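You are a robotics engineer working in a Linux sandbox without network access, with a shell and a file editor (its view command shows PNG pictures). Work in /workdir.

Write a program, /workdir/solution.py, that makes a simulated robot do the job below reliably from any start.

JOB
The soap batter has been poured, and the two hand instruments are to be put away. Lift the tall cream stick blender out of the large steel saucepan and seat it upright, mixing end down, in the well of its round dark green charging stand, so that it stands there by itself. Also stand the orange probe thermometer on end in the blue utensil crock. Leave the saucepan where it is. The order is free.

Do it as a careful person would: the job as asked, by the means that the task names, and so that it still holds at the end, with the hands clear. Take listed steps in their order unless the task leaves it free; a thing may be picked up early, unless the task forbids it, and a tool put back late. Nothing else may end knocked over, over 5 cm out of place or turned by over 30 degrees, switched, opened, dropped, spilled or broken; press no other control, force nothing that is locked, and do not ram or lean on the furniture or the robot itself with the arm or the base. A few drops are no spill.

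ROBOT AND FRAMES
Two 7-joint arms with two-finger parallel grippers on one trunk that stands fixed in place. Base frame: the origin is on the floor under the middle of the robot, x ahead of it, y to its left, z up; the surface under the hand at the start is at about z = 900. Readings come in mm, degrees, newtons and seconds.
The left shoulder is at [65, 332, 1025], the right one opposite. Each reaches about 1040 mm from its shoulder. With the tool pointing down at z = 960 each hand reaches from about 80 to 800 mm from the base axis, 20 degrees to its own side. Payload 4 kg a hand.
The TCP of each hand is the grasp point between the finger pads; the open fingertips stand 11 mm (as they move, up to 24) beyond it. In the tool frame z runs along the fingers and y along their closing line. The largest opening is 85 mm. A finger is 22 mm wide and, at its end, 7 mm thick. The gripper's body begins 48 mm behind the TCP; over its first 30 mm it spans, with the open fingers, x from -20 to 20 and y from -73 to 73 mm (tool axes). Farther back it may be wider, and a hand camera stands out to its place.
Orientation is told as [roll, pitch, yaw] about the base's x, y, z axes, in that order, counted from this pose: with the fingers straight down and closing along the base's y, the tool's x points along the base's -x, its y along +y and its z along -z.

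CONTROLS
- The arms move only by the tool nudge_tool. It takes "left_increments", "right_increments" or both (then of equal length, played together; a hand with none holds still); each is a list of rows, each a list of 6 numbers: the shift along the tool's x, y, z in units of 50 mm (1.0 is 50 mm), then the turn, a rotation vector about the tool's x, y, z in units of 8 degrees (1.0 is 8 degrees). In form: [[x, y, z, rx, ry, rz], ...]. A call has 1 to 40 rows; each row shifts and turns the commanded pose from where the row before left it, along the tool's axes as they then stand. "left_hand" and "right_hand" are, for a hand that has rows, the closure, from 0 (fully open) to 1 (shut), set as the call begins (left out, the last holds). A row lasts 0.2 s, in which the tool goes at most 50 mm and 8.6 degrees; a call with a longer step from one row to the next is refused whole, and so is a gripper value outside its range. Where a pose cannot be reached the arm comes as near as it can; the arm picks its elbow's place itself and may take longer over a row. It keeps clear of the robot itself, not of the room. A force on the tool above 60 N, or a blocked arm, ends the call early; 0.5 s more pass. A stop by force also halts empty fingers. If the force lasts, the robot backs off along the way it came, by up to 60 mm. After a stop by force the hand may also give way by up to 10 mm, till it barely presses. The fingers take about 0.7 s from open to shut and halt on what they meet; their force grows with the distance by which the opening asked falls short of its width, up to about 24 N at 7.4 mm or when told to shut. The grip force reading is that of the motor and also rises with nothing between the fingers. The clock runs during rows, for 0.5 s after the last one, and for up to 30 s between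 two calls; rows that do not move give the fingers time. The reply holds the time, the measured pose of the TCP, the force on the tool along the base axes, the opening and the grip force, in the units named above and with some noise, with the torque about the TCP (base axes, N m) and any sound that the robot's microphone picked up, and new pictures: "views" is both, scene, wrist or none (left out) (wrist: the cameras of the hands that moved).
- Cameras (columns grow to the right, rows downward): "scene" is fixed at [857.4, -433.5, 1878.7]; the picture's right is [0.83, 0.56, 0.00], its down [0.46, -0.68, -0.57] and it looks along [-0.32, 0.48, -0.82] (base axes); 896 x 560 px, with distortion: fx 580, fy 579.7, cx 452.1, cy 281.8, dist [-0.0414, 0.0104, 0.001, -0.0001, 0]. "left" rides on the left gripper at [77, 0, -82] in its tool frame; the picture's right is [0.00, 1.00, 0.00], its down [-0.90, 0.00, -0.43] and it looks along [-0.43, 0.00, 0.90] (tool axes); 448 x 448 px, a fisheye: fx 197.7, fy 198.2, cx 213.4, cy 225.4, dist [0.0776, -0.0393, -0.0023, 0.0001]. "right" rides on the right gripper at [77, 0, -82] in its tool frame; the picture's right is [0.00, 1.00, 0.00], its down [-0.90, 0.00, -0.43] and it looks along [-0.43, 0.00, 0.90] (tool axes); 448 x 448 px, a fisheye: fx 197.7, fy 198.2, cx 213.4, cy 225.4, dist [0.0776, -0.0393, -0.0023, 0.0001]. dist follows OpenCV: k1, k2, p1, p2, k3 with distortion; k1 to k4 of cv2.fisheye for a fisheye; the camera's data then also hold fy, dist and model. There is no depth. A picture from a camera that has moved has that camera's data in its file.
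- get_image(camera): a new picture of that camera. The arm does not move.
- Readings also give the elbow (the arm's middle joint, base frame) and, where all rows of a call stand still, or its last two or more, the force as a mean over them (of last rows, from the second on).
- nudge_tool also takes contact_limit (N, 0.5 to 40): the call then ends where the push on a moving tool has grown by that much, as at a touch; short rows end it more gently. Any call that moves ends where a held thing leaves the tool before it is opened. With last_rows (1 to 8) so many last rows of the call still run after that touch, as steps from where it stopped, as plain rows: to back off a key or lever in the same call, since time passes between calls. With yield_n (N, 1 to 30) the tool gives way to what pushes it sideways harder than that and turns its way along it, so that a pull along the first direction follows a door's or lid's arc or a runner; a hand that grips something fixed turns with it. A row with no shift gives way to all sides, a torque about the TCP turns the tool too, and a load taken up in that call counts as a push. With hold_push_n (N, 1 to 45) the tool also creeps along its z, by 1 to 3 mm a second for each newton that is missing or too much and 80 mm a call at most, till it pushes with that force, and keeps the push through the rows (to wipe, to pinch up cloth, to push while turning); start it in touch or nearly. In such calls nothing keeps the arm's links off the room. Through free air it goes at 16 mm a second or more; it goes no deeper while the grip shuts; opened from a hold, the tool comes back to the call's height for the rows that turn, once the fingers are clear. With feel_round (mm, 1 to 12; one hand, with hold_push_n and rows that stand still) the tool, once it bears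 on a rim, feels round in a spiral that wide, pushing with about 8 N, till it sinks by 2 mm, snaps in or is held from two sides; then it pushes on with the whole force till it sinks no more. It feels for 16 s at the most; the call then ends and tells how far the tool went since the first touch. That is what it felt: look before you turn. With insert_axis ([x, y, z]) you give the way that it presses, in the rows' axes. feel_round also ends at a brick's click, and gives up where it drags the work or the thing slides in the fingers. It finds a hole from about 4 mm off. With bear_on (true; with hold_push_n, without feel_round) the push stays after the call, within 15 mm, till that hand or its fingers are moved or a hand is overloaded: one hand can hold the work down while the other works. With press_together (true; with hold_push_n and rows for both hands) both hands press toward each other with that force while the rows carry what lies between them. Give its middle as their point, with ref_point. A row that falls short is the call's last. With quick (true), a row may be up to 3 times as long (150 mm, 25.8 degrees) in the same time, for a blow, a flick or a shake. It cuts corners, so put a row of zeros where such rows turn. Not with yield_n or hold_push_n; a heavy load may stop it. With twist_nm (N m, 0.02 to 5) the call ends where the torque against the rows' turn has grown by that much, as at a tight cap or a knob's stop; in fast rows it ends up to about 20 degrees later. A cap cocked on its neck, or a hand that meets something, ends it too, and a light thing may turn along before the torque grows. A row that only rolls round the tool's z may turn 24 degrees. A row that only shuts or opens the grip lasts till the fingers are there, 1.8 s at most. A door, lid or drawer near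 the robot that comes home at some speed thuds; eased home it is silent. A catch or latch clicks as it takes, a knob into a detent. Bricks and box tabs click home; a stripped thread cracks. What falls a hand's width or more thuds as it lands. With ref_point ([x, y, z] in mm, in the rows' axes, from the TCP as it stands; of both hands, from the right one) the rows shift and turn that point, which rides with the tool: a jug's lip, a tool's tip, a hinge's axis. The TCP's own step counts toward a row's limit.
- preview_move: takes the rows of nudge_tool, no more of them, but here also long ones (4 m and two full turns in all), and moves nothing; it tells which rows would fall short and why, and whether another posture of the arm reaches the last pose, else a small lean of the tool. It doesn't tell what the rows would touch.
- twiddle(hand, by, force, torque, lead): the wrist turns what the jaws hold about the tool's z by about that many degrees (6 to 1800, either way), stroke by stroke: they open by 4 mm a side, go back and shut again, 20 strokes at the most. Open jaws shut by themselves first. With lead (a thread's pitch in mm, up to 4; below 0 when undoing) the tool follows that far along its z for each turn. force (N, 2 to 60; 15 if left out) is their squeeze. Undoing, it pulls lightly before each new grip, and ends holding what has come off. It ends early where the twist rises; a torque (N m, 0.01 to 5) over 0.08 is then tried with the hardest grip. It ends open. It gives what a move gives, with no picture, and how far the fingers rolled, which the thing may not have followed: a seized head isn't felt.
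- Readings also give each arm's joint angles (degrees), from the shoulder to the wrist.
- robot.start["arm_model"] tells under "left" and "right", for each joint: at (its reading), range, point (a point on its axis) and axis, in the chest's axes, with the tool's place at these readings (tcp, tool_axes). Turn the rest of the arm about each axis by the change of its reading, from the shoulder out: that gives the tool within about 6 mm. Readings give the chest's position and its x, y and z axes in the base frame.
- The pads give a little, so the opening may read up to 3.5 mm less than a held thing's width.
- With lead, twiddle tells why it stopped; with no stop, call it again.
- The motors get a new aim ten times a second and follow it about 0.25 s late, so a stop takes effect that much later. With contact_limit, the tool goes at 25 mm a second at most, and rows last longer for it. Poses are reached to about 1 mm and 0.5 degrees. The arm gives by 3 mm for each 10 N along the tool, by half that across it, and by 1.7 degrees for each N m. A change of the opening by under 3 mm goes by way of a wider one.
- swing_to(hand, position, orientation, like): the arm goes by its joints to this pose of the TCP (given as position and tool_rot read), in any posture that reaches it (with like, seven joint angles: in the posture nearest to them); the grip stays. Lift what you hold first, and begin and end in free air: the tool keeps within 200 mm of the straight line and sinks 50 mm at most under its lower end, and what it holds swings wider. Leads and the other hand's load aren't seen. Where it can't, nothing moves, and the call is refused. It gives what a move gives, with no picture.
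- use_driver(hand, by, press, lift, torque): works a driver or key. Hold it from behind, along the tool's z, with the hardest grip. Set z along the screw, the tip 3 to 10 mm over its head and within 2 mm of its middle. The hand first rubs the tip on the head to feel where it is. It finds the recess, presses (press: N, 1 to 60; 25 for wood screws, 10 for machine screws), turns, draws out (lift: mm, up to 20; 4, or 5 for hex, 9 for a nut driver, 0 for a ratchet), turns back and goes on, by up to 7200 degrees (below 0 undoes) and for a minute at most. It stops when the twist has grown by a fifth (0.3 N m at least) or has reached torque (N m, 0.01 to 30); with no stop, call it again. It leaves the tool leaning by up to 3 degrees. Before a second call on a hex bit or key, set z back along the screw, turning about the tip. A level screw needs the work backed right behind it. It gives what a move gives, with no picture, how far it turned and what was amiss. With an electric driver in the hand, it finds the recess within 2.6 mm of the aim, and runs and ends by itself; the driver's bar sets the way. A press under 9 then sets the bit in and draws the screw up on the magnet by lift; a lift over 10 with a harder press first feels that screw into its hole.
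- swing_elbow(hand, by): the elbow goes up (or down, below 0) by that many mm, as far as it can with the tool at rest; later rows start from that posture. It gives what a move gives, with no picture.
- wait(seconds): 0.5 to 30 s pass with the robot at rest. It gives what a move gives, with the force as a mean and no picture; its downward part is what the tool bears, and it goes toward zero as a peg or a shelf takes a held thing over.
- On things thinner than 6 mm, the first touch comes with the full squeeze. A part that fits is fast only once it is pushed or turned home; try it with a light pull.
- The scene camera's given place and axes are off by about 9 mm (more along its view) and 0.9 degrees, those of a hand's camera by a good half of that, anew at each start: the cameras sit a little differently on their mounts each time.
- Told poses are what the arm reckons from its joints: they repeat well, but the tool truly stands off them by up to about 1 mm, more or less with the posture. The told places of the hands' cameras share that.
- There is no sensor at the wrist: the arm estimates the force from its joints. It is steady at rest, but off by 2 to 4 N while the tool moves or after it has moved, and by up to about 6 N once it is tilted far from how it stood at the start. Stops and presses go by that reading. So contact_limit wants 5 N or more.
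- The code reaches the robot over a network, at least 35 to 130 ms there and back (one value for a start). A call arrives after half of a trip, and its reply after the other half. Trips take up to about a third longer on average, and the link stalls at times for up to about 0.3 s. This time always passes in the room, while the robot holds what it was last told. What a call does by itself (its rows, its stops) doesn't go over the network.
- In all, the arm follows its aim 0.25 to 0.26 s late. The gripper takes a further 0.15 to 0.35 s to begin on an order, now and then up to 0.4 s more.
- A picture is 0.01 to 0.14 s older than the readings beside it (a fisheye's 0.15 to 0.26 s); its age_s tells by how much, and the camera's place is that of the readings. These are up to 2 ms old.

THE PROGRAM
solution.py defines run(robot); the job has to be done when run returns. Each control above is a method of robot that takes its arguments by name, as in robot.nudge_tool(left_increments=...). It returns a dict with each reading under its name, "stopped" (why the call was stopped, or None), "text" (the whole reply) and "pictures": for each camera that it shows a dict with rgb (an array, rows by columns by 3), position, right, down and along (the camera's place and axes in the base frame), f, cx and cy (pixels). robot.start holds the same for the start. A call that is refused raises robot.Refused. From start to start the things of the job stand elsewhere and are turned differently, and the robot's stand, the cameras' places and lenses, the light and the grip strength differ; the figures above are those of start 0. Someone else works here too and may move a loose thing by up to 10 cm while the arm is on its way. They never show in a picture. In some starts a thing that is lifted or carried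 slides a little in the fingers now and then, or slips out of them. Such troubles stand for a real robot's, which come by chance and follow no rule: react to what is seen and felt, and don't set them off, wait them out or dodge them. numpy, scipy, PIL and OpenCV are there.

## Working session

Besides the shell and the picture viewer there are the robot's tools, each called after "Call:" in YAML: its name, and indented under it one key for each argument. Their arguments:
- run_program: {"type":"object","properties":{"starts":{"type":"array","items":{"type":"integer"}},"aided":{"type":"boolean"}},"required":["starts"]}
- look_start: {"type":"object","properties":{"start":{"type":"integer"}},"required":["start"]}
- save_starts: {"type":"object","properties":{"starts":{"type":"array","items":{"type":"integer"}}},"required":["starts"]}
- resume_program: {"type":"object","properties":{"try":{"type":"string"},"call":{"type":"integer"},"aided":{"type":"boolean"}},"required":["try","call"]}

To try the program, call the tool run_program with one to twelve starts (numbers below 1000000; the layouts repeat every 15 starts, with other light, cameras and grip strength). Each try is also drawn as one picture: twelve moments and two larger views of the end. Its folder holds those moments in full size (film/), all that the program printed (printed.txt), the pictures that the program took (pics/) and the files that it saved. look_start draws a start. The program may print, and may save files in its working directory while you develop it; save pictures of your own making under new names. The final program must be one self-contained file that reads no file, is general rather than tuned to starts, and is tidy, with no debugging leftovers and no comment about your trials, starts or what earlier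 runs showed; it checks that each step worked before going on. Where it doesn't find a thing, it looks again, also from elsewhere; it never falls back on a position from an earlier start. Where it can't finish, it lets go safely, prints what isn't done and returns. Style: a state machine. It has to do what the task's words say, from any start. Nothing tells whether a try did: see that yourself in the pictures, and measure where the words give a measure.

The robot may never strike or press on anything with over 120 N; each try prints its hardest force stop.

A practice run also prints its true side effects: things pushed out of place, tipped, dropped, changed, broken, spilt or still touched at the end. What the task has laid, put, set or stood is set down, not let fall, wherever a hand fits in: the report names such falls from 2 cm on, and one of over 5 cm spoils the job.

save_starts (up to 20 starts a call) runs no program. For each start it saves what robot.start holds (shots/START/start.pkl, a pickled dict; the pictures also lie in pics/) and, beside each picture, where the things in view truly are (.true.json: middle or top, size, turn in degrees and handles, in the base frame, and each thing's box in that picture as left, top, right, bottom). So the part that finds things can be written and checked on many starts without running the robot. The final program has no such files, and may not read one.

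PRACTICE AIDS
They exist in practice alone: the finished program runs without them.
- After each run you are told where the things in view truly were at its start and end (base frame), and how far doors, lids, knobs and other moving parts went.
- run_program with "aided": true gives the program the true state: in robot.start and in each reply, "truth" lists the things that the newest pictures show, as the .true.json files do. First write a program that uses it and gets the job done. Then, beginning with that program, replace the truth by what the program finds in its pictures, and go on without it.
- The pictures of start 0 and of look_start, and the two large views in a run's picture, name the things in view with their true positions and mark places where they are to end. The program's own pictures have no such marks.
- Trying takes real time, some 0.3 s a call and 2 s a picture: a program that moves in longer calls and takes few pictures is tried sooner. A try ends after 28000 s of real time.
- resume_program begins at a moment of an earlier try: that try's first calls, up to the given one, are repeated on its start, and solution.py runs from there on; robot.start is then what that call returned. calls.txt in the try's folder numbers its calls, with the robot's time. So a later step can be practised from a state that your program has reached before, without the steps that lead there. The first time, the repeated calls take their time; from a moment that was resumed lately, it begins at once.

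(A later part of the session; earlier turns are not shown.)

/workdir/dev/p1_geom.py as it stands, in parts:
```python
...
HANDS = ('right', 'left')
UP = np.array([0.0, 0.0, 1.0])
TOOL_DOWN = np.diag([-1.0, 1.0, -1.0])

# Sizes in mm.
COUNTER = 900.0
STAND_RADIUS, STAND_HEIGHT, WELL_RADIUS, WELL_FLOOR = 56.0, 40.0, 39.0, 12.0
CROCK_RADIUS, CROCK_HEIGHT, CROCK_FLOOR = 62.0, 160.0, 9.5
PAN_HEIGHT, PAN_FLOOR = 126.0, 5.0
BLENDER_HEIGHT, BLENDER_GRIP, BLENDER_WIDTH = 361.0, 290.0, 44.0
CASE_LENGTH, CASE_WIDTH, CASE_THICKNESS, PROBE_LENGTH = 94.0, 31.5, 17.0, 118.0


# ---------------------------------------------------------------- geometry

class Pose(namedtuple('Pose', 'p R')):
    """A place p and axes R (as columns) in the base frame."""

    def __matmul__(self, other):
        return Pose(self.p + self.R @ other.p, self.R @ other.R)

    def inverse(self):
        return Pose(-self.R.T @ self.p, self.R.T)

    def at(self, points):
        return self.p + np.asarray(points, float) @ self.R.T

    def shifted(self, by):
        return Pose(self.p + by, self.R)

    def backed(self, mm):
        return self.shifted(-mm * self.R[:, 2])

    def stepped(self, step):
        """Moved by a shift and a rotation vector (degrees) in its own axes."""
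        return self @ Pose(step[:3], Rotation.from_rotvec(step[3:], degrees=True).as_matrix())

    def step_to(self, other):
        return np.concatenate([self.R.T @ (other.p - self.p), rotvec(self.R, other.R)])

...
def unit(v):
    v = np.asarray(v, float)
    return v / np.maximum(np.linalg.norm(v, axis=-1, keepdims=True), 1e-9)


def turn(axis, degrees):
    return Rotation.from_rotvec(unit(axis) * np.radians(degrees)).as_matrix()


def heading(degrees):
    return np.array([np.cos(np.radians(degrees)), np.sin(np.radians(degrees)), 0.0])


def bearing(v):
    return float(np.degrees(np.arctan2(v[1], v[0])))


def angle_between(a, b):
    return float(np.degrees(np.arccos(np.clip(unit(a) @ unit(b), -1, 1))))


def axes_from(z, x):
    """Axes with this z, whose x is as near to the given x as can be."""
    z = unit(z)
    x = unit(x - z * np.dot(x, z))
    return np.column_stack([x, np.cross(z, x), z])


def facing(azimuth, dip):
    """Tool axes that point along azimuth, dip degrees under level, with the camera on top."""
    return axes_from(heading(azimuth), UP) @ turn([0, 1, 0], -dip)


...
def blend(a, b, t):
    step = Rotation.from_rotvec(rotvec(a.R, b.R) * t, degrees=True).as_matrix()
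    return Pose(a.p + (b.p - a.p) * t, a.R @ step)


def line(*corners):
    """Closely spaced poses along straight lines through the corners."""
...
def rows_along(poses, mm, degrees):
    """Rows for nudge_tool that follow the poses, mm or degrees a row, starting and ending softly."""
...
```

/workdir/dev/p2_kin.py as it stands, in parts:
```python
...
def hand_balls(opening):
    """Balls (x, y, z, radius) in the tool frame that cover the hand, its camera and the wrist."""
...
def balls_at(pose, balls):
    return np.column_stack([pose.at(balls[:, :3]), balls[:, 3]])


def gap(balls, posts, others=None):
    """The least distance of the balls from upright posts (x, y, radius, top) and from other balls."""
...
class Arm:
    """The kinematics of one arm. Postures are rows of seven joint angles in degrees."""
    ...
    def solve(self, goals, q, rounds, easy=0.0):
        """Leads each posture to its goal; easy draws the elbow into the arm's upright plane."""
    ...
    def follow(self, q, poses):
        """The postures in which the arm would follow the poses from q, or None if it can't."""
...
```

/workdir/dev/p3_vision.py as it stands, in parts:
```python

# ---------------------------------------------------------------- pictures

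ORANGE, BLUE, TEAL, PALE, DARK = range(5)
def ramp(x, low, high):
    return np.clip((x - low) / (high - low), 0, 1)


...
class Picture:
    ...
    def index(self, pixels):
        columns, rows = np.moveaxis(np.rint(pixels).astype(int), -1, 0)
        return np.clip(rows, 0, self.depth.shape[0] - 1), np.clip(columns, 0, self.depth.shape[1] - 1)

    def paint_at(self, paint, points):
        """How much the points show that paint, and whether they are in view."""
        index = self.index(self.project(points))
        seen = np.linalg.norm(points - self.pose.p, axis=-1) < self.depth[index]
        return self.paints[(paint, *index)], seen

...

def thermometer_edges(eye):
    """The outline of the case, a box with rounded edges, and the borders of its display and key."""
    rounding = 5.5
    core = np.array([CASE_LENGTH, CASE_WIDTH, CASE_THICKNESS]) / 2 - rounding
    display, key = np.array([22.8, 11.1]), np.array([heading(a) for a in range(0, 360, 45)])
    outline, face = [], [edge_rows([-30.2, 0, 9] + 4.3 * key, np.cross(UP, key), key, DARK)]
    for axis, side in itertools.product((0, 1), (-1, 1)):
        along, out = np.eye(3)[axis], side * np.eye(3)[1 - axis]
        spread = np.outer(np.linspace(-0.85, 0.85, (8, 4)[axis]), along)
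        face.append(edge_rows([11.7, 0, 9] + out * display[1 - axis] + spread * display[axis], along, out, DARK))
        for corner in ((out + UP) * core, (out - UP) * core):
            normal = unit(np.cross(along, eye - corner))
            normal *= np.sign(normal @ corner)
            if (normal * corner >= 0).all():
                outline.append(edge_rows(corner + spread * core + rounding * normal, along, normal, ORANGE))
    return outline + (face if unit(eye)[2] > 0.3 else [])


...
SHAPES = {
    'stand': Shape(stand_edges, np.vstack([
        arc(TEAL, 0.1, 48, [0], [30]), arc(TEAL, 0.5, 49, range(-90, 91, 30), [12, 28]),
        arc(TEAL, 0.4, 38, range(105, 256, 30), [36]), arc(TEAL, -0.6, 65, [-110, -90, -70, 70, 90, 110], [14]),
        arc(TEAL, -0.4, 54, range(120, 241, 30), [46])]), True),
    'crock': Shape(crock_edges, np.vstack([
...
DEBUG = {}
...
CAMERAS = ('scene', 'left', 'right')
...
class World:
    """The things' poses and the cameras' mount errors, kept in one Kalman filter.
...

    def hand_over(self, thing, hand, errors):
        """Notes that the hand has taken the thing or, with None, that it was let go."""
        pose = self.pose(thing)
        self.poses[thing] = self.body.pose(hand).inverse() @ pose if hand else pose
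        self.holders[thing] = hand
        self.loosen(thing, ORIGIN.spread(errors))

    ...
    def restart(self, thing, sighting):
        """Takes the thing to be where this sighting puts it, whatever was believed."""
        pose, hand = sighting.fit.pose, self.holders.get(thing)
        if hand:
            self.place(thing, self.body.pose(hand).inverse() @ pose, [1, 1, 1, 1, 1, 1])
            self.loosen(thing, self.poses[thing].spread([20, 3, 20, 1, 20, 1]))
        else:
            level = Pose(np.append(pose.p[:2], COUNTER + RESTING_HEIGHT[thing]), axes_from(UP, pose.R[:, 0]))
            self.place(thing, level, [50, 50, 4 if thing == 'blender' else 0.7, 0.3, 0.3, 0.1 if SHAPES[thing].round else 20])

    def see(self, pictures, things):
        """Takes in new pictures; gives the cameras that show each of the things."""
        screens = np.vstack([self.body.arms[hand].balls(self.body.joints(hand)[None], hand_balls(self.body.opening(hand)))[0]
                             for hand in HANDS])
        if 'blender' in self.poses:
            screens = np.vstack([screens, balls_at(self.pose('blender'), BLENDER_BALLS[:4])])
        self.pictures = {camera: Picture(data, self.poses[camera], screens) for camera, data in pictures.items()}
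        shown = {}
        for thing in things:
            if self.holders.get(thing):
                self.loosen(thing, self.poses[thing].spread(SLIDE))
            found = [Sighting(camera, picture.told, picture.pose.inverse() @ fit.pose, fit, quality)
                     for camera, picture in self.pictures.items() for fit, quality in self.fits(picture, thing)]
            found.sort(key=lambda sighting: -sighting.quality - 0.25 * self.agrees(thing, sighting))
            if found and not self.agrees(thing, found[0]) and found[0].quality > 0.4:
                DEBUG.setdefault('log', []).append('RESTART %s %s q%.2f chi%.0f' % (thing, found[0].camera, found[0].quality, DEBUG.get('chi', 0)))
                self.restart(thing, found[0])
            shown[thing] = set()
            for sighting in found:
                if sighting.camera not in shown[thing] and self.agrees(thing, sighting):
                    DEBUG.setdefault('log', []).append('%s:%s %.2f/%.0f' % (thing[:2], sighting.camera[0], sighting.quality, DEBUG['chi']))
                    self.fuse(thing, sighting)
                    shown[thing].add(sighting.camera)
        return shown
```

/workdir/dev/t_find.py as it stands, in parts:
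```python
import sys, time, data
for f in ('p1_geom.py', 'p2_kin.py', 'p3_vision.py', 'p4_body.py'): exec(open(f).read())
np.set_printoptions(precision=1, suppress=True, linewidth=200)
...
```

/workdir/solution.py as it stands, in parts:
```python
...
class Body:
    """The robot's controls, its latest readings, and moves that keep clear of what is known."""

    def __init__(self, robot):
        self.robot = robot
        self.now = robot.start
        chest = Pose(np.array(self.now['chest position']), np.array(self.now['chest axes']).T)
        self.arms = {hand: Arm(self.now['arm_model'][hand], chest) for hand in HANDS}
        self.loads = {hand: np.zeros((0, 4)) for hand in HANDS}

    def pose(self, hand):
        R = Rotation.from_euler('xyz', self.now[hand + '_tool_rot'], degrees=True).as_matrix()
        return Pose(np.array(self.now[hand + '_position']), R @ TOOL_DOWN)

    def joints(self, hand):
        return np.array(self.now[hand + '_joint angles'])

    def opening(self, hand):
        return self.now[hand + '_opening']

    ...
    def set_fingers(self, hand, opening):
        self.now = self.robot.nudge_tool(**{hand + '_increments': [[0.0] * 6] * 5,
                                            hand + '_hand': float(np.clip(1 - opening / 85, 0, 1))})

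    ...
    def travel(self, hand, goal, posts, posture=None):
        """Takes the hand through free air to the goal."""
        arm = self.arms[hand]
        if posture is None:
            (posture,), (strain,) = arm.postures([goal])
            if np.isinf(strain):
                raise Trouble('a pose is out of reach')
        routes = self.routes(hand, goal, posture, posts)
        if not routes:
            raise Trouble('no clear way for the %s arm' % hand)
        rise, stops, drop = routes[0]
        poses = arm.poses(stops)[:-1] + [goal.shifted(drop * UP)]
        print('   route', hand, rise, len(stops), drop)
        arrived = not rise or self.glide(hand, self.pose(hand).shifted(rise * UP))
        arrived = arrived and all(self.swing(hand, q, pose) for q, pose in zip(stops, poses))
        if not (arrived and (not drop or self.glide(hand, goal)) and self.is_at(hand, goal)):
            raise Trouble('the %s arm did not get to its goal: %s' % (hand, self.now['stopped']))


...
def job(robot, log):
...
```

```bash
cd /workdir/dev; cp p4_body.py p4_body_aided.py; cat > p4_body.py <<'E'


# ---------------------------------------------------------------- moving

CLUTTER = (0.0, 0.0, 5000.0, COUNTER + 65)  # a post for the small things that lie about


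class Trouble(Exception):
    """A step did not go as planned."""


def other(hand):
    return HANDS[1 - HANDS.index(hand)]


class Body:
    """The robot's controls, its latest readings, and moves that keep clear of what is known."""

    def __init__(self, robot):
        self.robot = robot
        self.now = robot.start
        chest = Pose(np.array(self.now['chest position']), np.array(self.now['chest axes']).T)
        self.arms = {hand: Arm(self.now['arm_model'][hand], chest) for hand in HANDS}
        self.loads = {}

    def pose(self, hand):
        R = Rotation.from_euler('xyz', self.now[hand + '_tool_rot'], degrees=True).as_matrix()
        return Pose(np.array(self.now[hand + '_position']), R @ TOOL_DOWN)

    def joints(self, hand):
        return np.array(self.now[hand + '_joint angles'])

    def opening(self, hand):
        return self.now[hand + '_opening']

    def carried(self, hand):
        return np.vstack([hand_balls(self.opening(hand)), self.loads.get(hand, np.zeros((0, 4)))])

    def balls(self, hand, postures=None):
        postures = [self.joints(hand)] if postures is None else postures
        return self.arms[hand].balls(np.array(postures), self.carried(hand)).reshape(-1, 4)

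    def rest(self):
        self.now = self.robot.wait(seconds=0.5)

    def set_fingers(self, hand, opening):
        if abs(self.opening(hand) - opening) > 3:
            self.now = self.robot.nudge_tool(**{hand + '_increments': [[0.0] * 6] * 5,
                                                hand + '_hand': float(1 - opening / WIDEST)})

    def play(self, hand, poses, mm=35.0, degrees=7.5, **stops):
        """Follows the poses; gives the reason if the move was stopped."""
        rows = rows_along(poses, mm, degrees)
        for i in range(0, len(rows), 40):
            self.now = self.robot.nudge_tool(**{hand + '_increments': rows[i:i + 40]}, **stops)
            if self.now['stopped']:
                break
        return self.now['stopped']

    def glide(self, hand, *corners, **options):
        """Goes straight from corner to corner, and checks that the hand got to the last one."""
        self.play(hand, line(self.pose(hand), *corners), **options)
        self.check_arrival(hand, corners[-1])

    def touch_down(self, hand, goal, mm, newtons):
        """Goes slowly toward the goal; tells whether something was touched on the way."""
        return bool(self.play(hand, line(self.pose(hand), goal), mm=mm, contact_limit=newtons))

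    def is_at(self, hand, goal):
        step = self.pose(hand).step_to(goal)
        return np.linalg.norm(step[:3]) < 6 and np.linalg.norm(step[3:]) < 3

    def check_arrival(self, hand, goal):
        if self.now['stopped'] or not self.is_at(hand, goal):
            raise Trouble('the %s hand did not get to its goal (%s)' % (hand, self.now['stopped'] or 'out of reach'))

    def swing(self, hand, posture, pose):
        with warnings.catch_warnings():
            warnings.simplefilter('ignore')
            angles = Rotation.from_matrix(pose.R @ TOOL_DOWN).as_euler('xyz', degrees=True)
        self.now = self.robot.swing_to(hand=hand, position=pose.p.tolist(), orientation=angles.tolist(),
                                       like=posture.tolist())
        self.check_arrival(hand, pose)

    def route(self, plan, posts):
        """The best clear way to the plan's pose: a rise, postures to swing through, and a descent."""
        hand = plan.hand
        arm, carried, others = self.arms[hand], self.carried(hand), self.balls(other(hand))

        def room(postures, posts):
            balls = arm.balls(postures, carried)
            return min(gap(balls, posts), gap(balls[::2], [], others))

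        def risers(pose, posture):
            yield 0, posture
            least = min(room(posture[None], posts), 8) - 3
            for rise in (60, 130, 200):
                track = arm.follow(posture, line(pose, pose.shifted(rise * UP)))
                if track is None or room(track, posts) < least:
                    return
                yield rise, track[-1]

        found = []
        ends = itertools.product(risers(self.pose(hand), self.joints(hand)), risers(plan.pose, plan.posture))
        for ((rise, a), (drop, b)), arch in itertools.product(ends, range(4)):
            legs = max(int(np.abs(b - a).max() / 110) + 1, 3 if arch else 1)
            t = np.linspace(0, 1, legs + 1)[:, None]
            stops = a + (b - a) * t + np.sin(np.pi * t) * arch * np.array([0, -8, 0, -3, 0, 0, 0])
            stops = np.clip(stops, arm.low + 1, arm.high - 1)
            clear = room(np.vstack([np.linspace(*leg, 16) for leg in zip(stops, stops[1:])]), posts + [CLUTTER])
            if clear > 8:
                found.append(((rise + drop) / 30 + arch * 1.5 + max(35 - clear, 0), rise, stops[1:], drop))
        return min(found, key=lambda way: way[0])[1:] if found else None

    def travel(self, plans, posts):
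        """Takes a hand through free air to the first of the plans to which there is a way; gives that plan."""
        for plan in plans[:8]:
            hand = plan.hand
            if self.is_at(hand, plan.pose):
                return plan
            way = self.route(plan, posts)
            if way is None:
                continue
            rise, stops, drop = way
            if rise:
                self.glide(hand, self.pose(hand).shifted(rise * UP))
            try:
                for posture, pose in zip(stops, self.arms[hand].poses(stops)[:-1] + [plan.pose.shifted(drop * UP)]):
                    self.swing(hand, posture, pose)
            except self.robot.Refused:
                continue
            if drop:
                self.glide(hand, plan.pose)
            return plan
        raise Trouble('there is no clear way for the arm')

    def carry(self, hand, goals, posts):
        """Takes the hand up, across and down to the first goal to which there is a way, without tipping it."""
        arm, start, carried, others = self.arms[hand], self.pose(hand), self.carried(hand), self.balls(other(hand))
        for goal in goals[:4]:
            aside, found = np.cross(UP, unit(goal.p - start.p)), []
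            for rise, bow in itertools.product((0, 50, 100), (0, 70, -70, 140, -140)):
                top = max(start.p[2], goal.p[2]) + rise
                a, b = (pose.shifted((top - pose.p[2]) * UP) for pose in (start, goal))
                over = [blend(a, b, t).shifted(bow * np.sin(np.pi * t) * aside) for t in np.linspace(0, 1, 9)]
                poses = line(start, *over, goal)
                track = arm.follow(self.joints(hand), poses)
                if track is not None:
                    balls = arm.balls(track, carried)
                    clear = min(gap(balls, posts), gap(balls[::2], [], others))
                    if clear > 5:
                        found.append((rise / 25 + abs(bow) / 40 + max(35 - clear, 0) / 2 + arm.strain(track).max(), poses))
            if found:
                self.play(hand, min(found, key=lambda way: way[0])[1], mm=25)
                return self.check_arrival(hand, goal)
        raise Trouble('there is no clear way to carry it')


# ---------------------------------------------------------------- choosing poses

# A pose for a hand and the arm's posture there; style tells how the grip that follows is made.
Plan = namedtuple('Plan', 'cost hand pose posture style')

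CASE_OPENING, CASE_HOVER = 54.0, 85.0
CROCK_HOVER = CROCK_HEIGHT - CROCK_FLOOR + 35
CROCK_LEAN = 4.5
BLENDER_HOVER = 150.0


def best_first(plans):
    return sorted((plan for plan in plans if np.isfinite(plan.cost)), key=lambda plan: plan.cost)


def effort(a, b):
    return float(np.abs(a - b).sum()) / 300


def crowding(pose, opening, posts, doubts):
    """A cost that grows as the hand comes near the posts, or into the doubts, where something may be."""
    balls = balls_at(pose, hand_balls(opening))
    clear = gap(balls, posts)
    return (max(22 - clear, 0) / 10) ** 2 + 1.5 * ramp(gap(balls, doubts), 0, -30) if clear > 2 else np.inf


def approaches(arm, hovers, *goals):
    """For each hover pose its posture, and the strain there and at the goals that are reached from it."""
    postures, strain = arm.postures(hovers)
    for poses in goals:
        near, reached = arm.solve(poses, postures, 12)
        strain = strain + np.where(reached, arm.strain(near), np.inf)
    return postures, strain


def thermometer_grip(thermometer, lean, side, roll):
    """The tool's pose for a pinch of the lying case, leaning toward the probe, with the camera on either side."""
    along = unit(thermometer.R[:, 0] * [1, 1, 0])
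    R = turn(along, roll) @ turn(np.cross(along, UP), lean) @ axes_from(-UP, side * along)
    fingertips = np.array([(x, y, z) for x in (-11, 11) for y, z in ((-23, 22.5), (23, 22.5), (-34, 19.5), (34, 19.5))])
    p = thermometer.p - 15 * along - 15 * R[:, 2]
    return Pose(np.append(p[:2], COUNTER + 2.5 - (fingertips @ R[2]).min()), R)


def thermometer_release(crock, held, azimuth, lean):
    """The tool's pose when the held thermometer stands on its tip, leaning just short of the crock's rim."""
    R = facing(azimuth, lean) @ np.diag([-1.0, 1.0, -1.0])
    foot = np.sign(lean) * 42 - (CROCK_HEIGHT - CROCK_FLOOR) * np.tan(np.radians(lean))
    tip = crock.p + CROCK_FLOOR * UP + foot * heading(azimuth)
    return Pose(tip - R @ TIP, R) @ held.inverse()


def release_plans(body, hand, held, crock, posture, posts, doubts):
    """Poses over the crock from which the hand, coming from this posture, may stand the thermometer in it."""
    choices = []
    for style in itertools.product(range(0, 360, 20), (CROCK_LEAN, -CROCK_LEAN)):
        pose = thermometer_release(crock, held, *style)
        cost = crowding(pose, CASE_OPENING, posts, doubts)
        if np.isfinite(cost):
            choices.append((cost, pose, style))
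    if not choices:
        return []
    costs, poses, styles = zip(*choices)
    hovers = [pose.shifted(CROCK_HOVER * UP) for pose in poses]
    postures, strains = approaches(body.arms[hand], hovers, poses)
    return best_first(Plan(cost + strain + effort(posture, q), hand, hover, q, style)
                      for cost, strain, hover, q, style in zip(costs, strains, hovers, postures, styles))


def thermometer_plans(body, thermometer, crock, posts, doubts):
    """Poses over the lying thermometer for grips with which the crock can be reached too."""
    plans = []
    for hand, side, lean in itertools.product(HANDS, (-1, 1), range(-20, 41, 10)):
        styles = [(lean, side, roll) for roll in (0, -10, 10)]
        grips = [thermometer_grip(thermometer, *style) for style in styles]
        if gap(balls_at(grips[0], hand_balls(CASE_OPENING)[:7]), [CLUTTER]) < -35:
            continue
        hovers = [grip.shifted(CASE_HOVER * UP) for grip in grips]
        postures, strains = approaches(body.arms[hand], hovers, grips)
        if np.isinf(strains).all():
            continue
        held = grips[0].inverse() @ thermometer
        releases = release_plans(body, hand, held, crock, postures[strains.argmin()], posts, doubts)
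        grazing = max(angle_between(CAMERA - held.p, held.R[:, 2]) - 45, 0) / 20
        for style, grip, hover, posture, strain in zip(styles, grips, hovers, postures, strains):
            cost = strain + crowding(grip, CASE_OPENING, posts, doubts) + (releases[0].cost if releases else np.inf)
            cost += abs(style[2]) / 8 + ((lean - 20) / 25) ** 2 + grazing ** 2
            cost += effort(body.joints(hand), posture) / 2 + 1.5 * (hand == 'left')
            plans.append(Plan(cost, hand, hover, posture, style))
    return best_first(plans)


def blender_hold(dip):
    """The blender's pose in the frame of a tool that grips its waist, dipping by so many degrees."""
    R = facing(0, dip)
    return Pose(BLENDER_GRIP * UP - 4 * R[:, 2], R).inverse()


def blender_grip(foot, held, azimuth):
    """The tool's pose, pointing along azimuth, when the held blender stands upright at foot."""
    return Pose(foot, turn(UP, azimuth)) @ Pose(held.p, axes_from(held.R[:, 2], UP)).inverse()


def upright_plans(body, hand, foot, held, posts, doubts):
    """Poses a little way back from grips on a blender that stands at foot."""
    straight = bearing(foot - body.arms[hand].shoulder)
    azimuths = [straight + off for off in range(-45, 46, 15)]
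    grips = [blender_grip(foot, held, azimuth) for azimuth in azimuths]
    hovers = [grip.backed(BLENDER_HOVER).shifted(60 * UP) for grip in grips]
    postures, strains = approaches(body.arms[hand], hovers, grips, [grip.shifted(170 * UP) for grip in grips])
    return best_first(Plan(strain + max(crowding(pose, WIDEST, posts, doubts) for pose in (grip, grip.backed(110), hover)),
                           hand, hover, posture, (held, azimuth))
                      for strain, grip, hover, posture, azimuth in zip(strains, grips, hovers, postures, azimuths))


def blender_plans(body, blender, seat, posts, doubts):
    """Poses before the blender for grips with which it can be seated too, each with the plan at the seat."""
    pairs = []
    for hand, dip in itertools.product(HANDS, (4, 14)):
        seats = upright_plans(body, hand, seat, blender_hold(dip), posts, doubts)
        if seats:
            pairs += [(plan._replace(cost=plan.cost + seats[0].cost + dip / 30), seats[0])
                      for plan in upright_plans(body, hand, blender, blender_hold(dip), posts, doubts)]
    return sorted(pairs, key=lambda pair: pair[0].cost)


def viewpoint(eye, azimuth, dip):
    R = facing(azimuth, dip)
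    return Pose(eye - R @ CAMERA, R)


def view_plans(body, hand, target, azimuth, stances, posts, busy):
    """Poses from which the hand's camera sees the target, looking along about azimuth.

    A stance is the camera's distance, its height over the target and the tool's dip; busy are the
    balls where the other arm will be.
    """
    screens = [post for post in posts if np.hypot(*(target[:2] - post[:2])) > 20]
    choices = []
    for off, (reach, height, dip) in itertools.product(range(-60, 61, 15), stances):
        eye = target - reach * heading(azimuth + off) + height * UP
        pose = viewpoint(eye, azimuth + off, dip)
        if gap(balls_at(pose, hand_balls(WIDEST)), posts + [CLUTTER]) > 40:
            hidden = -gap(np.column_stack([np.linspace(target, eye, 20), np.full(20, 40.0)]), screens, busy)
            choices.append(((off / 35) ** 2 + reach / 200 + height / 300 + max(hidden, 0) / 12, pose))
    if not choices:
        return []
    postures, strains = body.arms[hand].postures([pose for _, pose in choices])
    plans = []
    for (cost, pose), posture, strain in zip(choices, postures, strains):
        clear = gap(body.balls(hand, [posture]), [], busy)
        cost += strain + effort(body.joints(hand), posture) + (max(170 - clear, 0) / 30) ** 2
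        plans.append(Plan(cost if clear > 50 else np.inf, hand, pose, posture, None))
    return best_first(plans)
E
cat > p5_job.py <<'E'


# ---------------------------------------------------------------- the job

TASKS = {'thermometer': 'the thermometer is not standing in the crock',
         'blender': 'the blender is not seated in its stand'}
NEEDS = {'thermometer': ('thermometer', 'crock'), 'blender': ('blender', 'stand')}
MOST_TRIES = 8
CORD_REACH = 245.0
CROCK_STANCES = ((400, 200, 0), (500, 200, 0), (400, 320, 12), (500, 320, 10))
STAND_STANCES = ((320, 240, -3), (400, 240, -3), (320, 330, 10), (400, 330, 10))
LOOKOUTS = (('left', (430, 430, 1480), -10, 15), ('right', (430, -400, 1480), 15, 15),
            ('left', (520, 250, 1520), -20, 55), ('right', (520, -250, 1520), 10, 55))


class Job:
    """A state machine: each state is a method that does one step, checks it and gives the next state."""

    def __init__(self, robot):
        self.robot = robot
        self.body = Body(robot)
        self.world = World(self.body)
        self.done, self.lifted = set(), set()
        self.tries = dict.fromkeys(TASKS, 0)
        self.lookouts = list(LOOKOUTS)
        self.task = self.plan = self.pan = self.source = None
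        self.close_in = False

    def run(self):
        state = self.take_stock
        while state:
            TRACE(self, state)
            try:
                state = state()
            except (Trouble, self.robot.Refused) as trouble:
                print('%s: %s' % (state.__name__, trouble))
                state = self.recover
        for task in TASKS.keys() - self.done:
            print('Not done:', TASKS[task])

    # What the states share

    def look(self, *cameras):
        """Takes pictures at rest; gives the cameras that show each thing."""
        self.body.rest()
        replies = {camera: self.robot.get_image(camera=camera) for camera in cameras}
        things = [thing for thing in SHAPES if thing != 'thermometer' or thing not in self.done]
        shown = self.world.see({camera: reply['pictures'][camera] for camera, reply in replies.items()}, things)
        SEEN(self, replies, shown)
        if shown['blender'] and not self.holding('blender'):
            foot = self.world.pose('blender').p
            if self.pan is None or np.linalg.norm(foot - self.pan) < 150:
                self.pan = foot
        if self.holding(self.task):
            self.body.loads[self.plan.hand] = balls_at(self.world.poses[self.task], BALLS[self.task])
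        return shown

    def holding(self, thing):
        return self.world.holders.get(thing)

    def seat(self):
        return self.world.pose('stand').p + WELL_FLOOR * UP

    def posts(self, blender=True):
        """Upright cylinders round what stands on the counter; a tall thing not yet found may be anywhere ahead."""
        sizes = {'stand': (STAND_RADIUS, STAND_HEIGHT), 'crock': (CROCK_RADIUS, CROCK_HEIGHT)}
        if 'thermometer' in self.done:
            sizes['crock'] = (CROCK_RADIUS + 15, CROCK_FLOOR + CASE_LENGTH + PROBE_LENGTH + 5)
        if blender and not self.holding('blender'):
            sizes['blender'] = (33, WELL_FLOOR + BLENDER_HEIGHT)
        posts = [(*self.pan[:2], PAN_REACH, COUNTER + PAN_HEIGHT)] if self.pan is not None else []
        for thing, (radius, height) in sizes.items():
            place = (*self.world.pose(thing).p[:2], radius) if thing in self.world.poses else (5600, 0, 5000)
            posts.append((*place, COUNTER + height))
        return posts

    def doubts(self):
        """Where the pan's handle and the stand's cord may be."""
        doubts = [(*self.pan[:2], HANDLE_REACH, COUNTER + PAN_HEIGHT)] if self.pan is not None else []
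        if 'stand' in self.world.poses:
            doubts.append((*self.world.pose('stand').p[:2], CORD_REACH, COUNTER + 70))
        return doubts

    def watch(self, hand, target, azimuth, stances, postures):
        """Has the idle hand's camera watch the target, clear of the working arm in these postures."""
        busy = self.body.balls(other(hand), postures)
        self.body.travel(view_plans(self.body, hand, target, azimuth, stances, self.posts(), busy), self.posts())
        self.body.set_fingers(hand, WIDEST)

    def close_fingers(self, narrowest, widest, errors):
        hand = self.plan.hand
        self.source = self.body.pose(hand)
        self.body.set_fingers(hand, 0)
        self.body.rest()
        if not narrowest < self.body.opening(hand) < widest:
            raise Trouble('the fingers closed to %.0f mm' % self.body.opening(hand))
        self.world.hand_over(self.task, hand, errors)
        self.body.loads[hand] = balls_at(self.world.poses[self.task], BALLS[self.task])
        self.lifted.add(self.task)

    def check_hold(self):
        if self.body.opening(self.plan.hand) < 12:
            raise Trouble('the %s has left the fingers' % self.task)

    def let_go(self):
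        """Notes that the hand is empty. The blender is looked for where it was held, the thermometer anywhere."""
        self.body.loads.pop(self.plan.hand)
        self.world.hand_over(self.task, None, (3, 3, 3, 1, 1, 0))
        if self.task == 'thermometer' or self.world.pose('blender').p[2] > COUNTER + WELL_FLOOR + 8:
            self.world.forget(self.task)

    def withdraw(self):
        """Takes the working hand out of the tight place it may be in: up with a load, else back and open."""
        if not self.close_in:
            return
        self.close_in = False
        body, hand = self.body, self.plan.hand
        pose = body.pose(hand)
        if self.holding(self.task):
            lowest = balls_at(pose, body.loads[hand])[:, 2].min()
            body.glide(hand, pose.shifted(max(COUNTER + CROCK_HEIGHT + 25 - lowest, 0) * UP), mm=20)
        else:
            body.set_fingers(hand, CASE_OPENING if self.task == 'thermometer' else WIDEST)
            body.play(hand, line(pose, pose.backed(55), pose.backed(110).shifted(50 * UP)), mm=20)

    def is_in_crock(self, views):
        """Whether so many of the newest pictures show the orange case at one spot over the crock's mouth."""
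        spots = np.mgrid[-75:76:3, -75:76:3, CROCK_HEIGHT + 10:CROCK_HEIGHT + 51:5].reshape(3, -1).T
        spots = self.world.pose('crock').p + spots[np.hypot(spots[:, 0], spots[:, 1]) < 75]
        votes = sum((share > 0.7) & seen for share, seen in
                    (picture.paint_at(ORANGE, spots) for picture in self.world.pictures.values()))
        return (votes >= views).sum() > 10

    def is_seated(self):
        blender = self.world.pose('blender')
        off = blender.p - self.seat()
        return np.hypot(*off[:2]) < 12 and abs(off[2]) < 8 and angle_between(blender.R[:, 2], UP) < 4

    # States that find out where the job stands

    def take_stock(self):
        """Looks with all cameras, notes what is done, and picks what to do next."""
        poses = self.world.poses
        shown = self.look(*CAMERAS)
        if 'thermometer' in self.lifted and 'crock' in poses and self.is_in_crock(1 if 'thermometer' in self.done else 2):
            self.done.add('thermometer')
            self.world.forget('thermometer')
        else:
            self.done.discard('thermometer')
        if shown['blender'] and 'stand' in poses and self.is_seated():
            self.done.add('blender')
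        else:
            self.done.discard('blender')
        tasks = [task for task in TASKS if task not in self.done and self.tries[task] < MOST_TRIES]
        if not tasks:
            return None
        unseen = any(not shown.get(thing) for thing in NEEDS[tasks[0]]) or 'blender' not in poses
        if unseen and self.lookouts:
            return self.look_around
        self.task = next((task for task in tasks if all(thing in poses for thing in NEEDS[task])), None)
        if self.task is None:
            return None
        self.tries[self.task] += 1
        self.lookouts = list(LOOKOUTS)
        return self.reach_thermometer if self.task == 'thermometer' else self.reach_blender

    def look_around(self):
        """Takes a hand's camera to the next high lookout."""
        hand, eye, azimuth, dip = self.lookouts.pop(0)
        pose = viewpoint(np.array(eye, float), azimuth, dip)
        (posture,), (strain,) = self.body.arms[hand].postures([pose])
        self.body.travel(best_first([Plan(strain, hand, pose, posture, None)]), self.posts())
        return self.take_stock

    def recover(self):
        """Gets the hand clear after a setback, and goes on with what it holds, if anything."""
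        self.body.rest()
        if self.holding(self.task) and self.body.opening(self.plan.hand) < 12:
            self.let_go()
        self.withdraw()
        if not self.holding(self.task):
            return self.take_stock
        self.tries[self.task] += 1
        if self.tries[self.task] > MOST_TRIES:
            return self.put_back
        self.look(*CAMERAS)
        return self.carry_thermometer if self.task == 'thermometer' else self.carry_blender

    def put_back(self):
        """Sets what is held down where it was taken from or, failing that, right where it is."""
        body, hand = self.body, self.plan.hand
        if self.tries[self.task] == MOST_TRIES + 1:
            body.carry(hand, [self.source.shifted(170 * UP)], self.posts())
        lowest = balls_at(body.pose(hand), body.loads[hand])[:, 2].min()
        body.touch_down(hand, body.pose(hand).shifted((COUNTER - 25 - lowest) * UP), 5, 10)
        self.let_go()
        self.close_in = True
        self.withdraw()
        return self.take_stock

    # States for the thermometer

    def reach_thermometer(self):
        body, posts, doubts = self.body, self.posts(), self.doubts()
        thermometer, crock = self.world.pose('thermometer'), self.world.pose('crock')
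        plans = thermometer_plans(body, thermometer, crock, posts, doubts)
        if not plans:
            raise Trouble('no grip on the thermometer can be reached')
        hand, idle = plans[0].hand, other(plans[0].hand)
        held = thermometer_grip(thermometer, *plans[0].style).inverse() @ thermometer
        releases = release_plans(body, hand, held, crock, plans[0].posture, posts, doubts)
        self.watch(idle, crock.p + CROCK_HEIGHT * UP, -60 if idle == 'left' else 60, CROCK_STANCES,
                   [body.joints(hand), plans[0].posture] + [plan.posture for plan in releases[:2]])
        body.set_fingers(hand, CASE_OPENING)
        self.plan = body.travel([plan for plan in plans if plan.hand == hand], posts)
        return self.grip_thermometer

    def grip_thermometer(self):
        """Goes down in steps, and sees before each that the thermometer still lies there."""
        body, hand = self.body, self.plan.hand
        aim = self.plan.pose.shifted(-CASE_HOVER * UP)
        for cameras, height in (((hand, 'scene'), 28), ((hand,), 0), ((hand,), None)):
            shown = self.look(*cameras)
            grip = thermometer_grip(self.world.pose('thermometer'), *self.plan.style)
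            step, slack = aim.step_to(grip), 6 if height is None else 20
            if not shown['thermometer'] or np.linalg.norm(step[:3]) > slack or np.linalg.norm(step[3:]) > 8:
                raise Trouble('the thermometer is not seen where it lay')
            if height is not None:
                aim, self.close_in = grip, True
                body.glide(hand, grip.shifted(height * UP), mm=20, contact_limit=12)
        self.close_fingers(CASE_WIDTH - 6, CASE_WIDTH + 4, (1, 5, 1, 1, 1, 4))
        return self.lift_thermometer

    def lift_thermometer(self):
        """Tips the case up. Near the stand the probe may lie under the cord, so it is first drawn out lengthwise."""
        body, hand = self.body, self.plan.hand
        thermometer = self.world.pose('thermometer')
        tip = Pose(thermometer.at(TIP), thermometer.R)
        raised = tip.stepped(np.array([0, 0, 4, 0, 8, 0]))
        corners = [raised @ tip.inverse() @ body.pose(hand)]
        for stand in self.doubts()[1:]:
            if gap(balls_at(thermometer, BALLS['thermometer'][4:]), [stand]) < 0:
                for _ in range(6):
                    drawn = corners[-1].shifted(-22 * raised.R[:, 0])
                    track = body.arms[hand].follow(body.joints(hand), line(body.pose(hand), *corners, drawn))
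                    if track is None or gap(body.balls(hand, track[-1:]), self.posts()) < 8:
                        break
                    corners.append(drawn)
        body.glide(hand, *corners, corners[-1].shifted(70 * UP), mm=15)
        self.close_in = False
        self.look(hand)
        self.check_hold()
        return self.carry_thermometer

    def carry_thermometer(self):
        body, hand = self.body, self.plan.hand
        plans = release_plans(body, hand, self.world.poses['thermometer'], self.world.pose('crock'),
                              body.joints(hand), self.posts(), self.doubts())
        self.plan = body.travel(plans, self.posts())
        return self.stand_thermometer

    def stand_thermometer(self):
        """Lowers the probe into the crock till the tip touches its floor."""
        body, hand = self.body, self.plan.hand
        aim = self.plan.pose.shifted(-CROCK_HOVER * UP)
        for cameras, height in ((CAMERAS, 110), (HANDS, 20), (HANDS, None)):
            shown = self.look(*cameras)
            self.check_hold()
            if not shown['crock'] and not self.look(*CAMERAS)['crock']:
                self.withdraw()
                self.watch(other(hand), self.world.pose('crock').p + CROCK_HEIGHT * UP, bearing(body.pose(other(hand)).R[:, 2])
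                           + (45 if self.tries[self.task] % 2 else -45), CROCK_STANCES, [body.joints(hand)])
                raise Trouble('the crock is not seen')
            release = thermometer_release(self.world.pose('crock'), self.world.poses['thermometer'], *self.plan.style)
            if np.linalg.norm(release.p - aim.p) > 20 or crowding(release, CASE_OPENING, self.posts(), []) > 10:
                raise Trouble('the crock or the held thermometer has shifted')
            if height is not None:
                aim, self.close_in = release, True
                body.glide(hand, release.shifted((body.pose(hand).p[2] - release.p[2]) * UP), release.shifted(height * UP),
                           mm=20, contact_limit=12)
        touched = body.touch_down(hand, release.shifted(-12 * UP), 2, 6)
        self.check_hold()
        NOTE('tip', touched, body.pose(hand).p - release.p)
        if not touched or body.pose(hand).p[2] > release.p[2] + 9:
            raise Trouble('the tip did not come to the floor of the crock')
        return self.release

    def release(self):
        self.let_go()
        self.withdraw()
        return self.take_stock

    # States for the blender

    def reach_blender(self):
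        body = self.body
        pairs = blender_plans(body, self.world.pose('blender').p, self.seat(), self.posts(blender=False), self.doubts())
        if not pairs:
            raise Trouble('no grip on the blender can be reached')
        hand, seating = pairs[0][0].hand, pairs[0][1]

        def watch_stand():
            postures, _ = body.arms[hand].postures([blender_grip(self.seat(), *seating.style)])
            self.watch(other(hand), self.world.pose('stand').p + STAND_HEIGHT * UP,
                       seating.style[1] + (90 if hand == 'left' else -90), STAND_STANCES, postures)

        hand_is_in_the_way = self.plan is not None and self.plan.hand == hand
        if not hand_is_in_the_way:
            watch_stand()
        body.set_fingers(hand, WIDEST)
        self.plan = body.travel([plan for plan, _ in pairs if plan.hand == hand], self.posts())
        if hand_is_in_the_way:
            watch_stand()
        return self.grip_blender

    def grip_blender(self):
        """Goes in by steps, and sees before each that the blender still stands there."""
        body, hand = self.body, self.plan.hand
        aim = self.plan.pose.shifted(-60 * UP).backed(-BLENDER_HOVER)
        for cameras, back in (((hand, 'scene'), 55), ((hand,), 0), ((hand,), None)):
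            shown = self.look(*cameras)
            grip = blender_grip(self.world.pose('blender').p, *self.plan.style)
            if not shown['blender'] or np.linalg.norm(grip.p - aim.p) > (6 if back is None else 20):
                raise Trouble('the blender is not seen where it stood')
            if back is not None:
                aim, self.close_in = grip, True
                body.glide(hand, grip.backed(back), mm=18)
        self.close_fingers(BLENDER_WIDTH - 5, BLENDER_WIDTH + 5, (3, 3, 0.5, 0.4, 0.4, 0))
        return self.lift_blender

    def lift_blender(self):
        body, hand = self.body, self.plan.hand
        rise = COUNTER + PAN_HEIGHT + 40 - self.world.pose('blender').p[2]
        body.glide(hand, body.pose(hand).shifted(rise * UP), mm=18)
        self.close_in = False
        self.look(*CAMERAS)
        self.check_hold()
        return self.carry_blender

    def carry_blender(self):
        body, hand, held = self.body, self.plan.hand, self.world.poses['blender']
        plans = upright_plans(body, hand, self.seat(), held, self.posts(), self.doubts())
        body.carry(hand, [blender_grip(self.seat() + 90 * UP, *plan.style) for plan in plans], self.posts())
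        return self.seat_blender

    def seat_blender(self):
        """Lines the bell up just over the well, then lowers it till it rests on the well's floor."""
        body, hand = self.body, self.plan.hand
        azimuth = bearing(body.pose(hand).R[:, 2])
        over_rim = (STAND_HEIGHT - WELL_FLOOR + 9) * UP
        for _ in range(5):
            shown = self.look(other(hand), 'scene')
            self.check_hold()
            if not (shown['stand'] and shown['blender']):
                self.withdraw()
                self.watch(other(hand), self.world.pose('stand').p + STAND_HEIGHT * UP, bearing(body.pose(other(hand)).R[:, 2])
                           + (30 if self.tries[self.task] % 2 else -30), STAND_STANCES, [body.joints(hand)])
                raise Trouble('the stand and the blender are not both seen')
            seated = blender_grip(self.seat(), self.world.poses['blender'], azimuth)
            blender = self.world.pose('blender')
            off = blender.p - self.seat() - over_rim
            NOTE('off', off, angle_between(blender.R[:, 2], UP))
            if np.hypot(*off[:2]) > 60:
                raise Trouble('the stand is not under the blender')
            if np.hypot(*off[:2]) < 2 and off[2] < 6 and angle_between(blender.R[:, 2], UP) < 1.5:
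                break
            self.close_in = True
            body.glide(hand, seated.shifted(over_rim + max(off[2], 0) * UP), seated.shifted(over_rim), mm=15, contact_limit=12)
        touched = body.touch_down(hand, seated.shifted(-8 * UP), 3, 8)
        self.look(other(hand), 'scene')
        self.check_hold()
        NOTE('seat', touched, body.pose(hand).p - seated.p)
        if not (touched and self.is_seated()):
            raise Trouble('the bell did not come to the floor of the well')
        return self.release


def run(robot):
    Job(robot).run()
E
cat > p6_debug.py <<'E'


np.set_printoptions(precision=1, suppress=True, linewidth=200)
import pickle
LOG = []
KEYS = {'cordless stick blender': 'blender', "blender's charging stand": 'stand', 'probe thermometer': 'thermometer', 'utensil crock': 'crock'}
def NOTE(*a): open('trace.txt', 'a').write('      ' + ' '.join(map(str, a)) + '\n')
def TRACE(job, state):
    open('trace.txt', 'a').write('%.0f %s %s\n' % (job.body.now['time'], state.__name__, job.plan and (job.plan.hand, job.plan.style if job.task == 'thermometer' else '')))
def SEEN(job, replies, shown):
    w = job.world; T = {KEYS.get(t['name']): t for r in replies.values() for t in r.get('truth', [])}; o = []
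    for n in SHAPES:
        if n not in w.poses: continue
        p = w.pose(n); c = p.at(dict(stand=[0, 0, 20], crock=[0, 0, 80], blender=[0, 0, 180.5], thermometer=[59, 0, 0])[n])
        o.append('%s%s%s' % (n[:2], 'E' if n in T else '', np.round(c - (T[n]['centre'] if n in T else 0)).astype(int)))
    NOTE('look %.0f' % job.body.now['time'], *o, '|', *DEBUG.pop('log', []))
    LOG.append(dict(now={k: v for k, v in job.body.now.items() if k not in ('pictures', 'truth', 'text')}, pics={c: {k: v for k, v in r['pictures'][c].items() if k != 'rgb'} for c, r in replies.items()}, truth=T,
                    poses={k: (v.p, v.R) for k, v in w.poses.items()}, holders=dict(w.holders), cov=w.covariance.copy()))
    pickle.dump(LOG, open('log.pkl', 'wb'))
E
python3 - <<'E'
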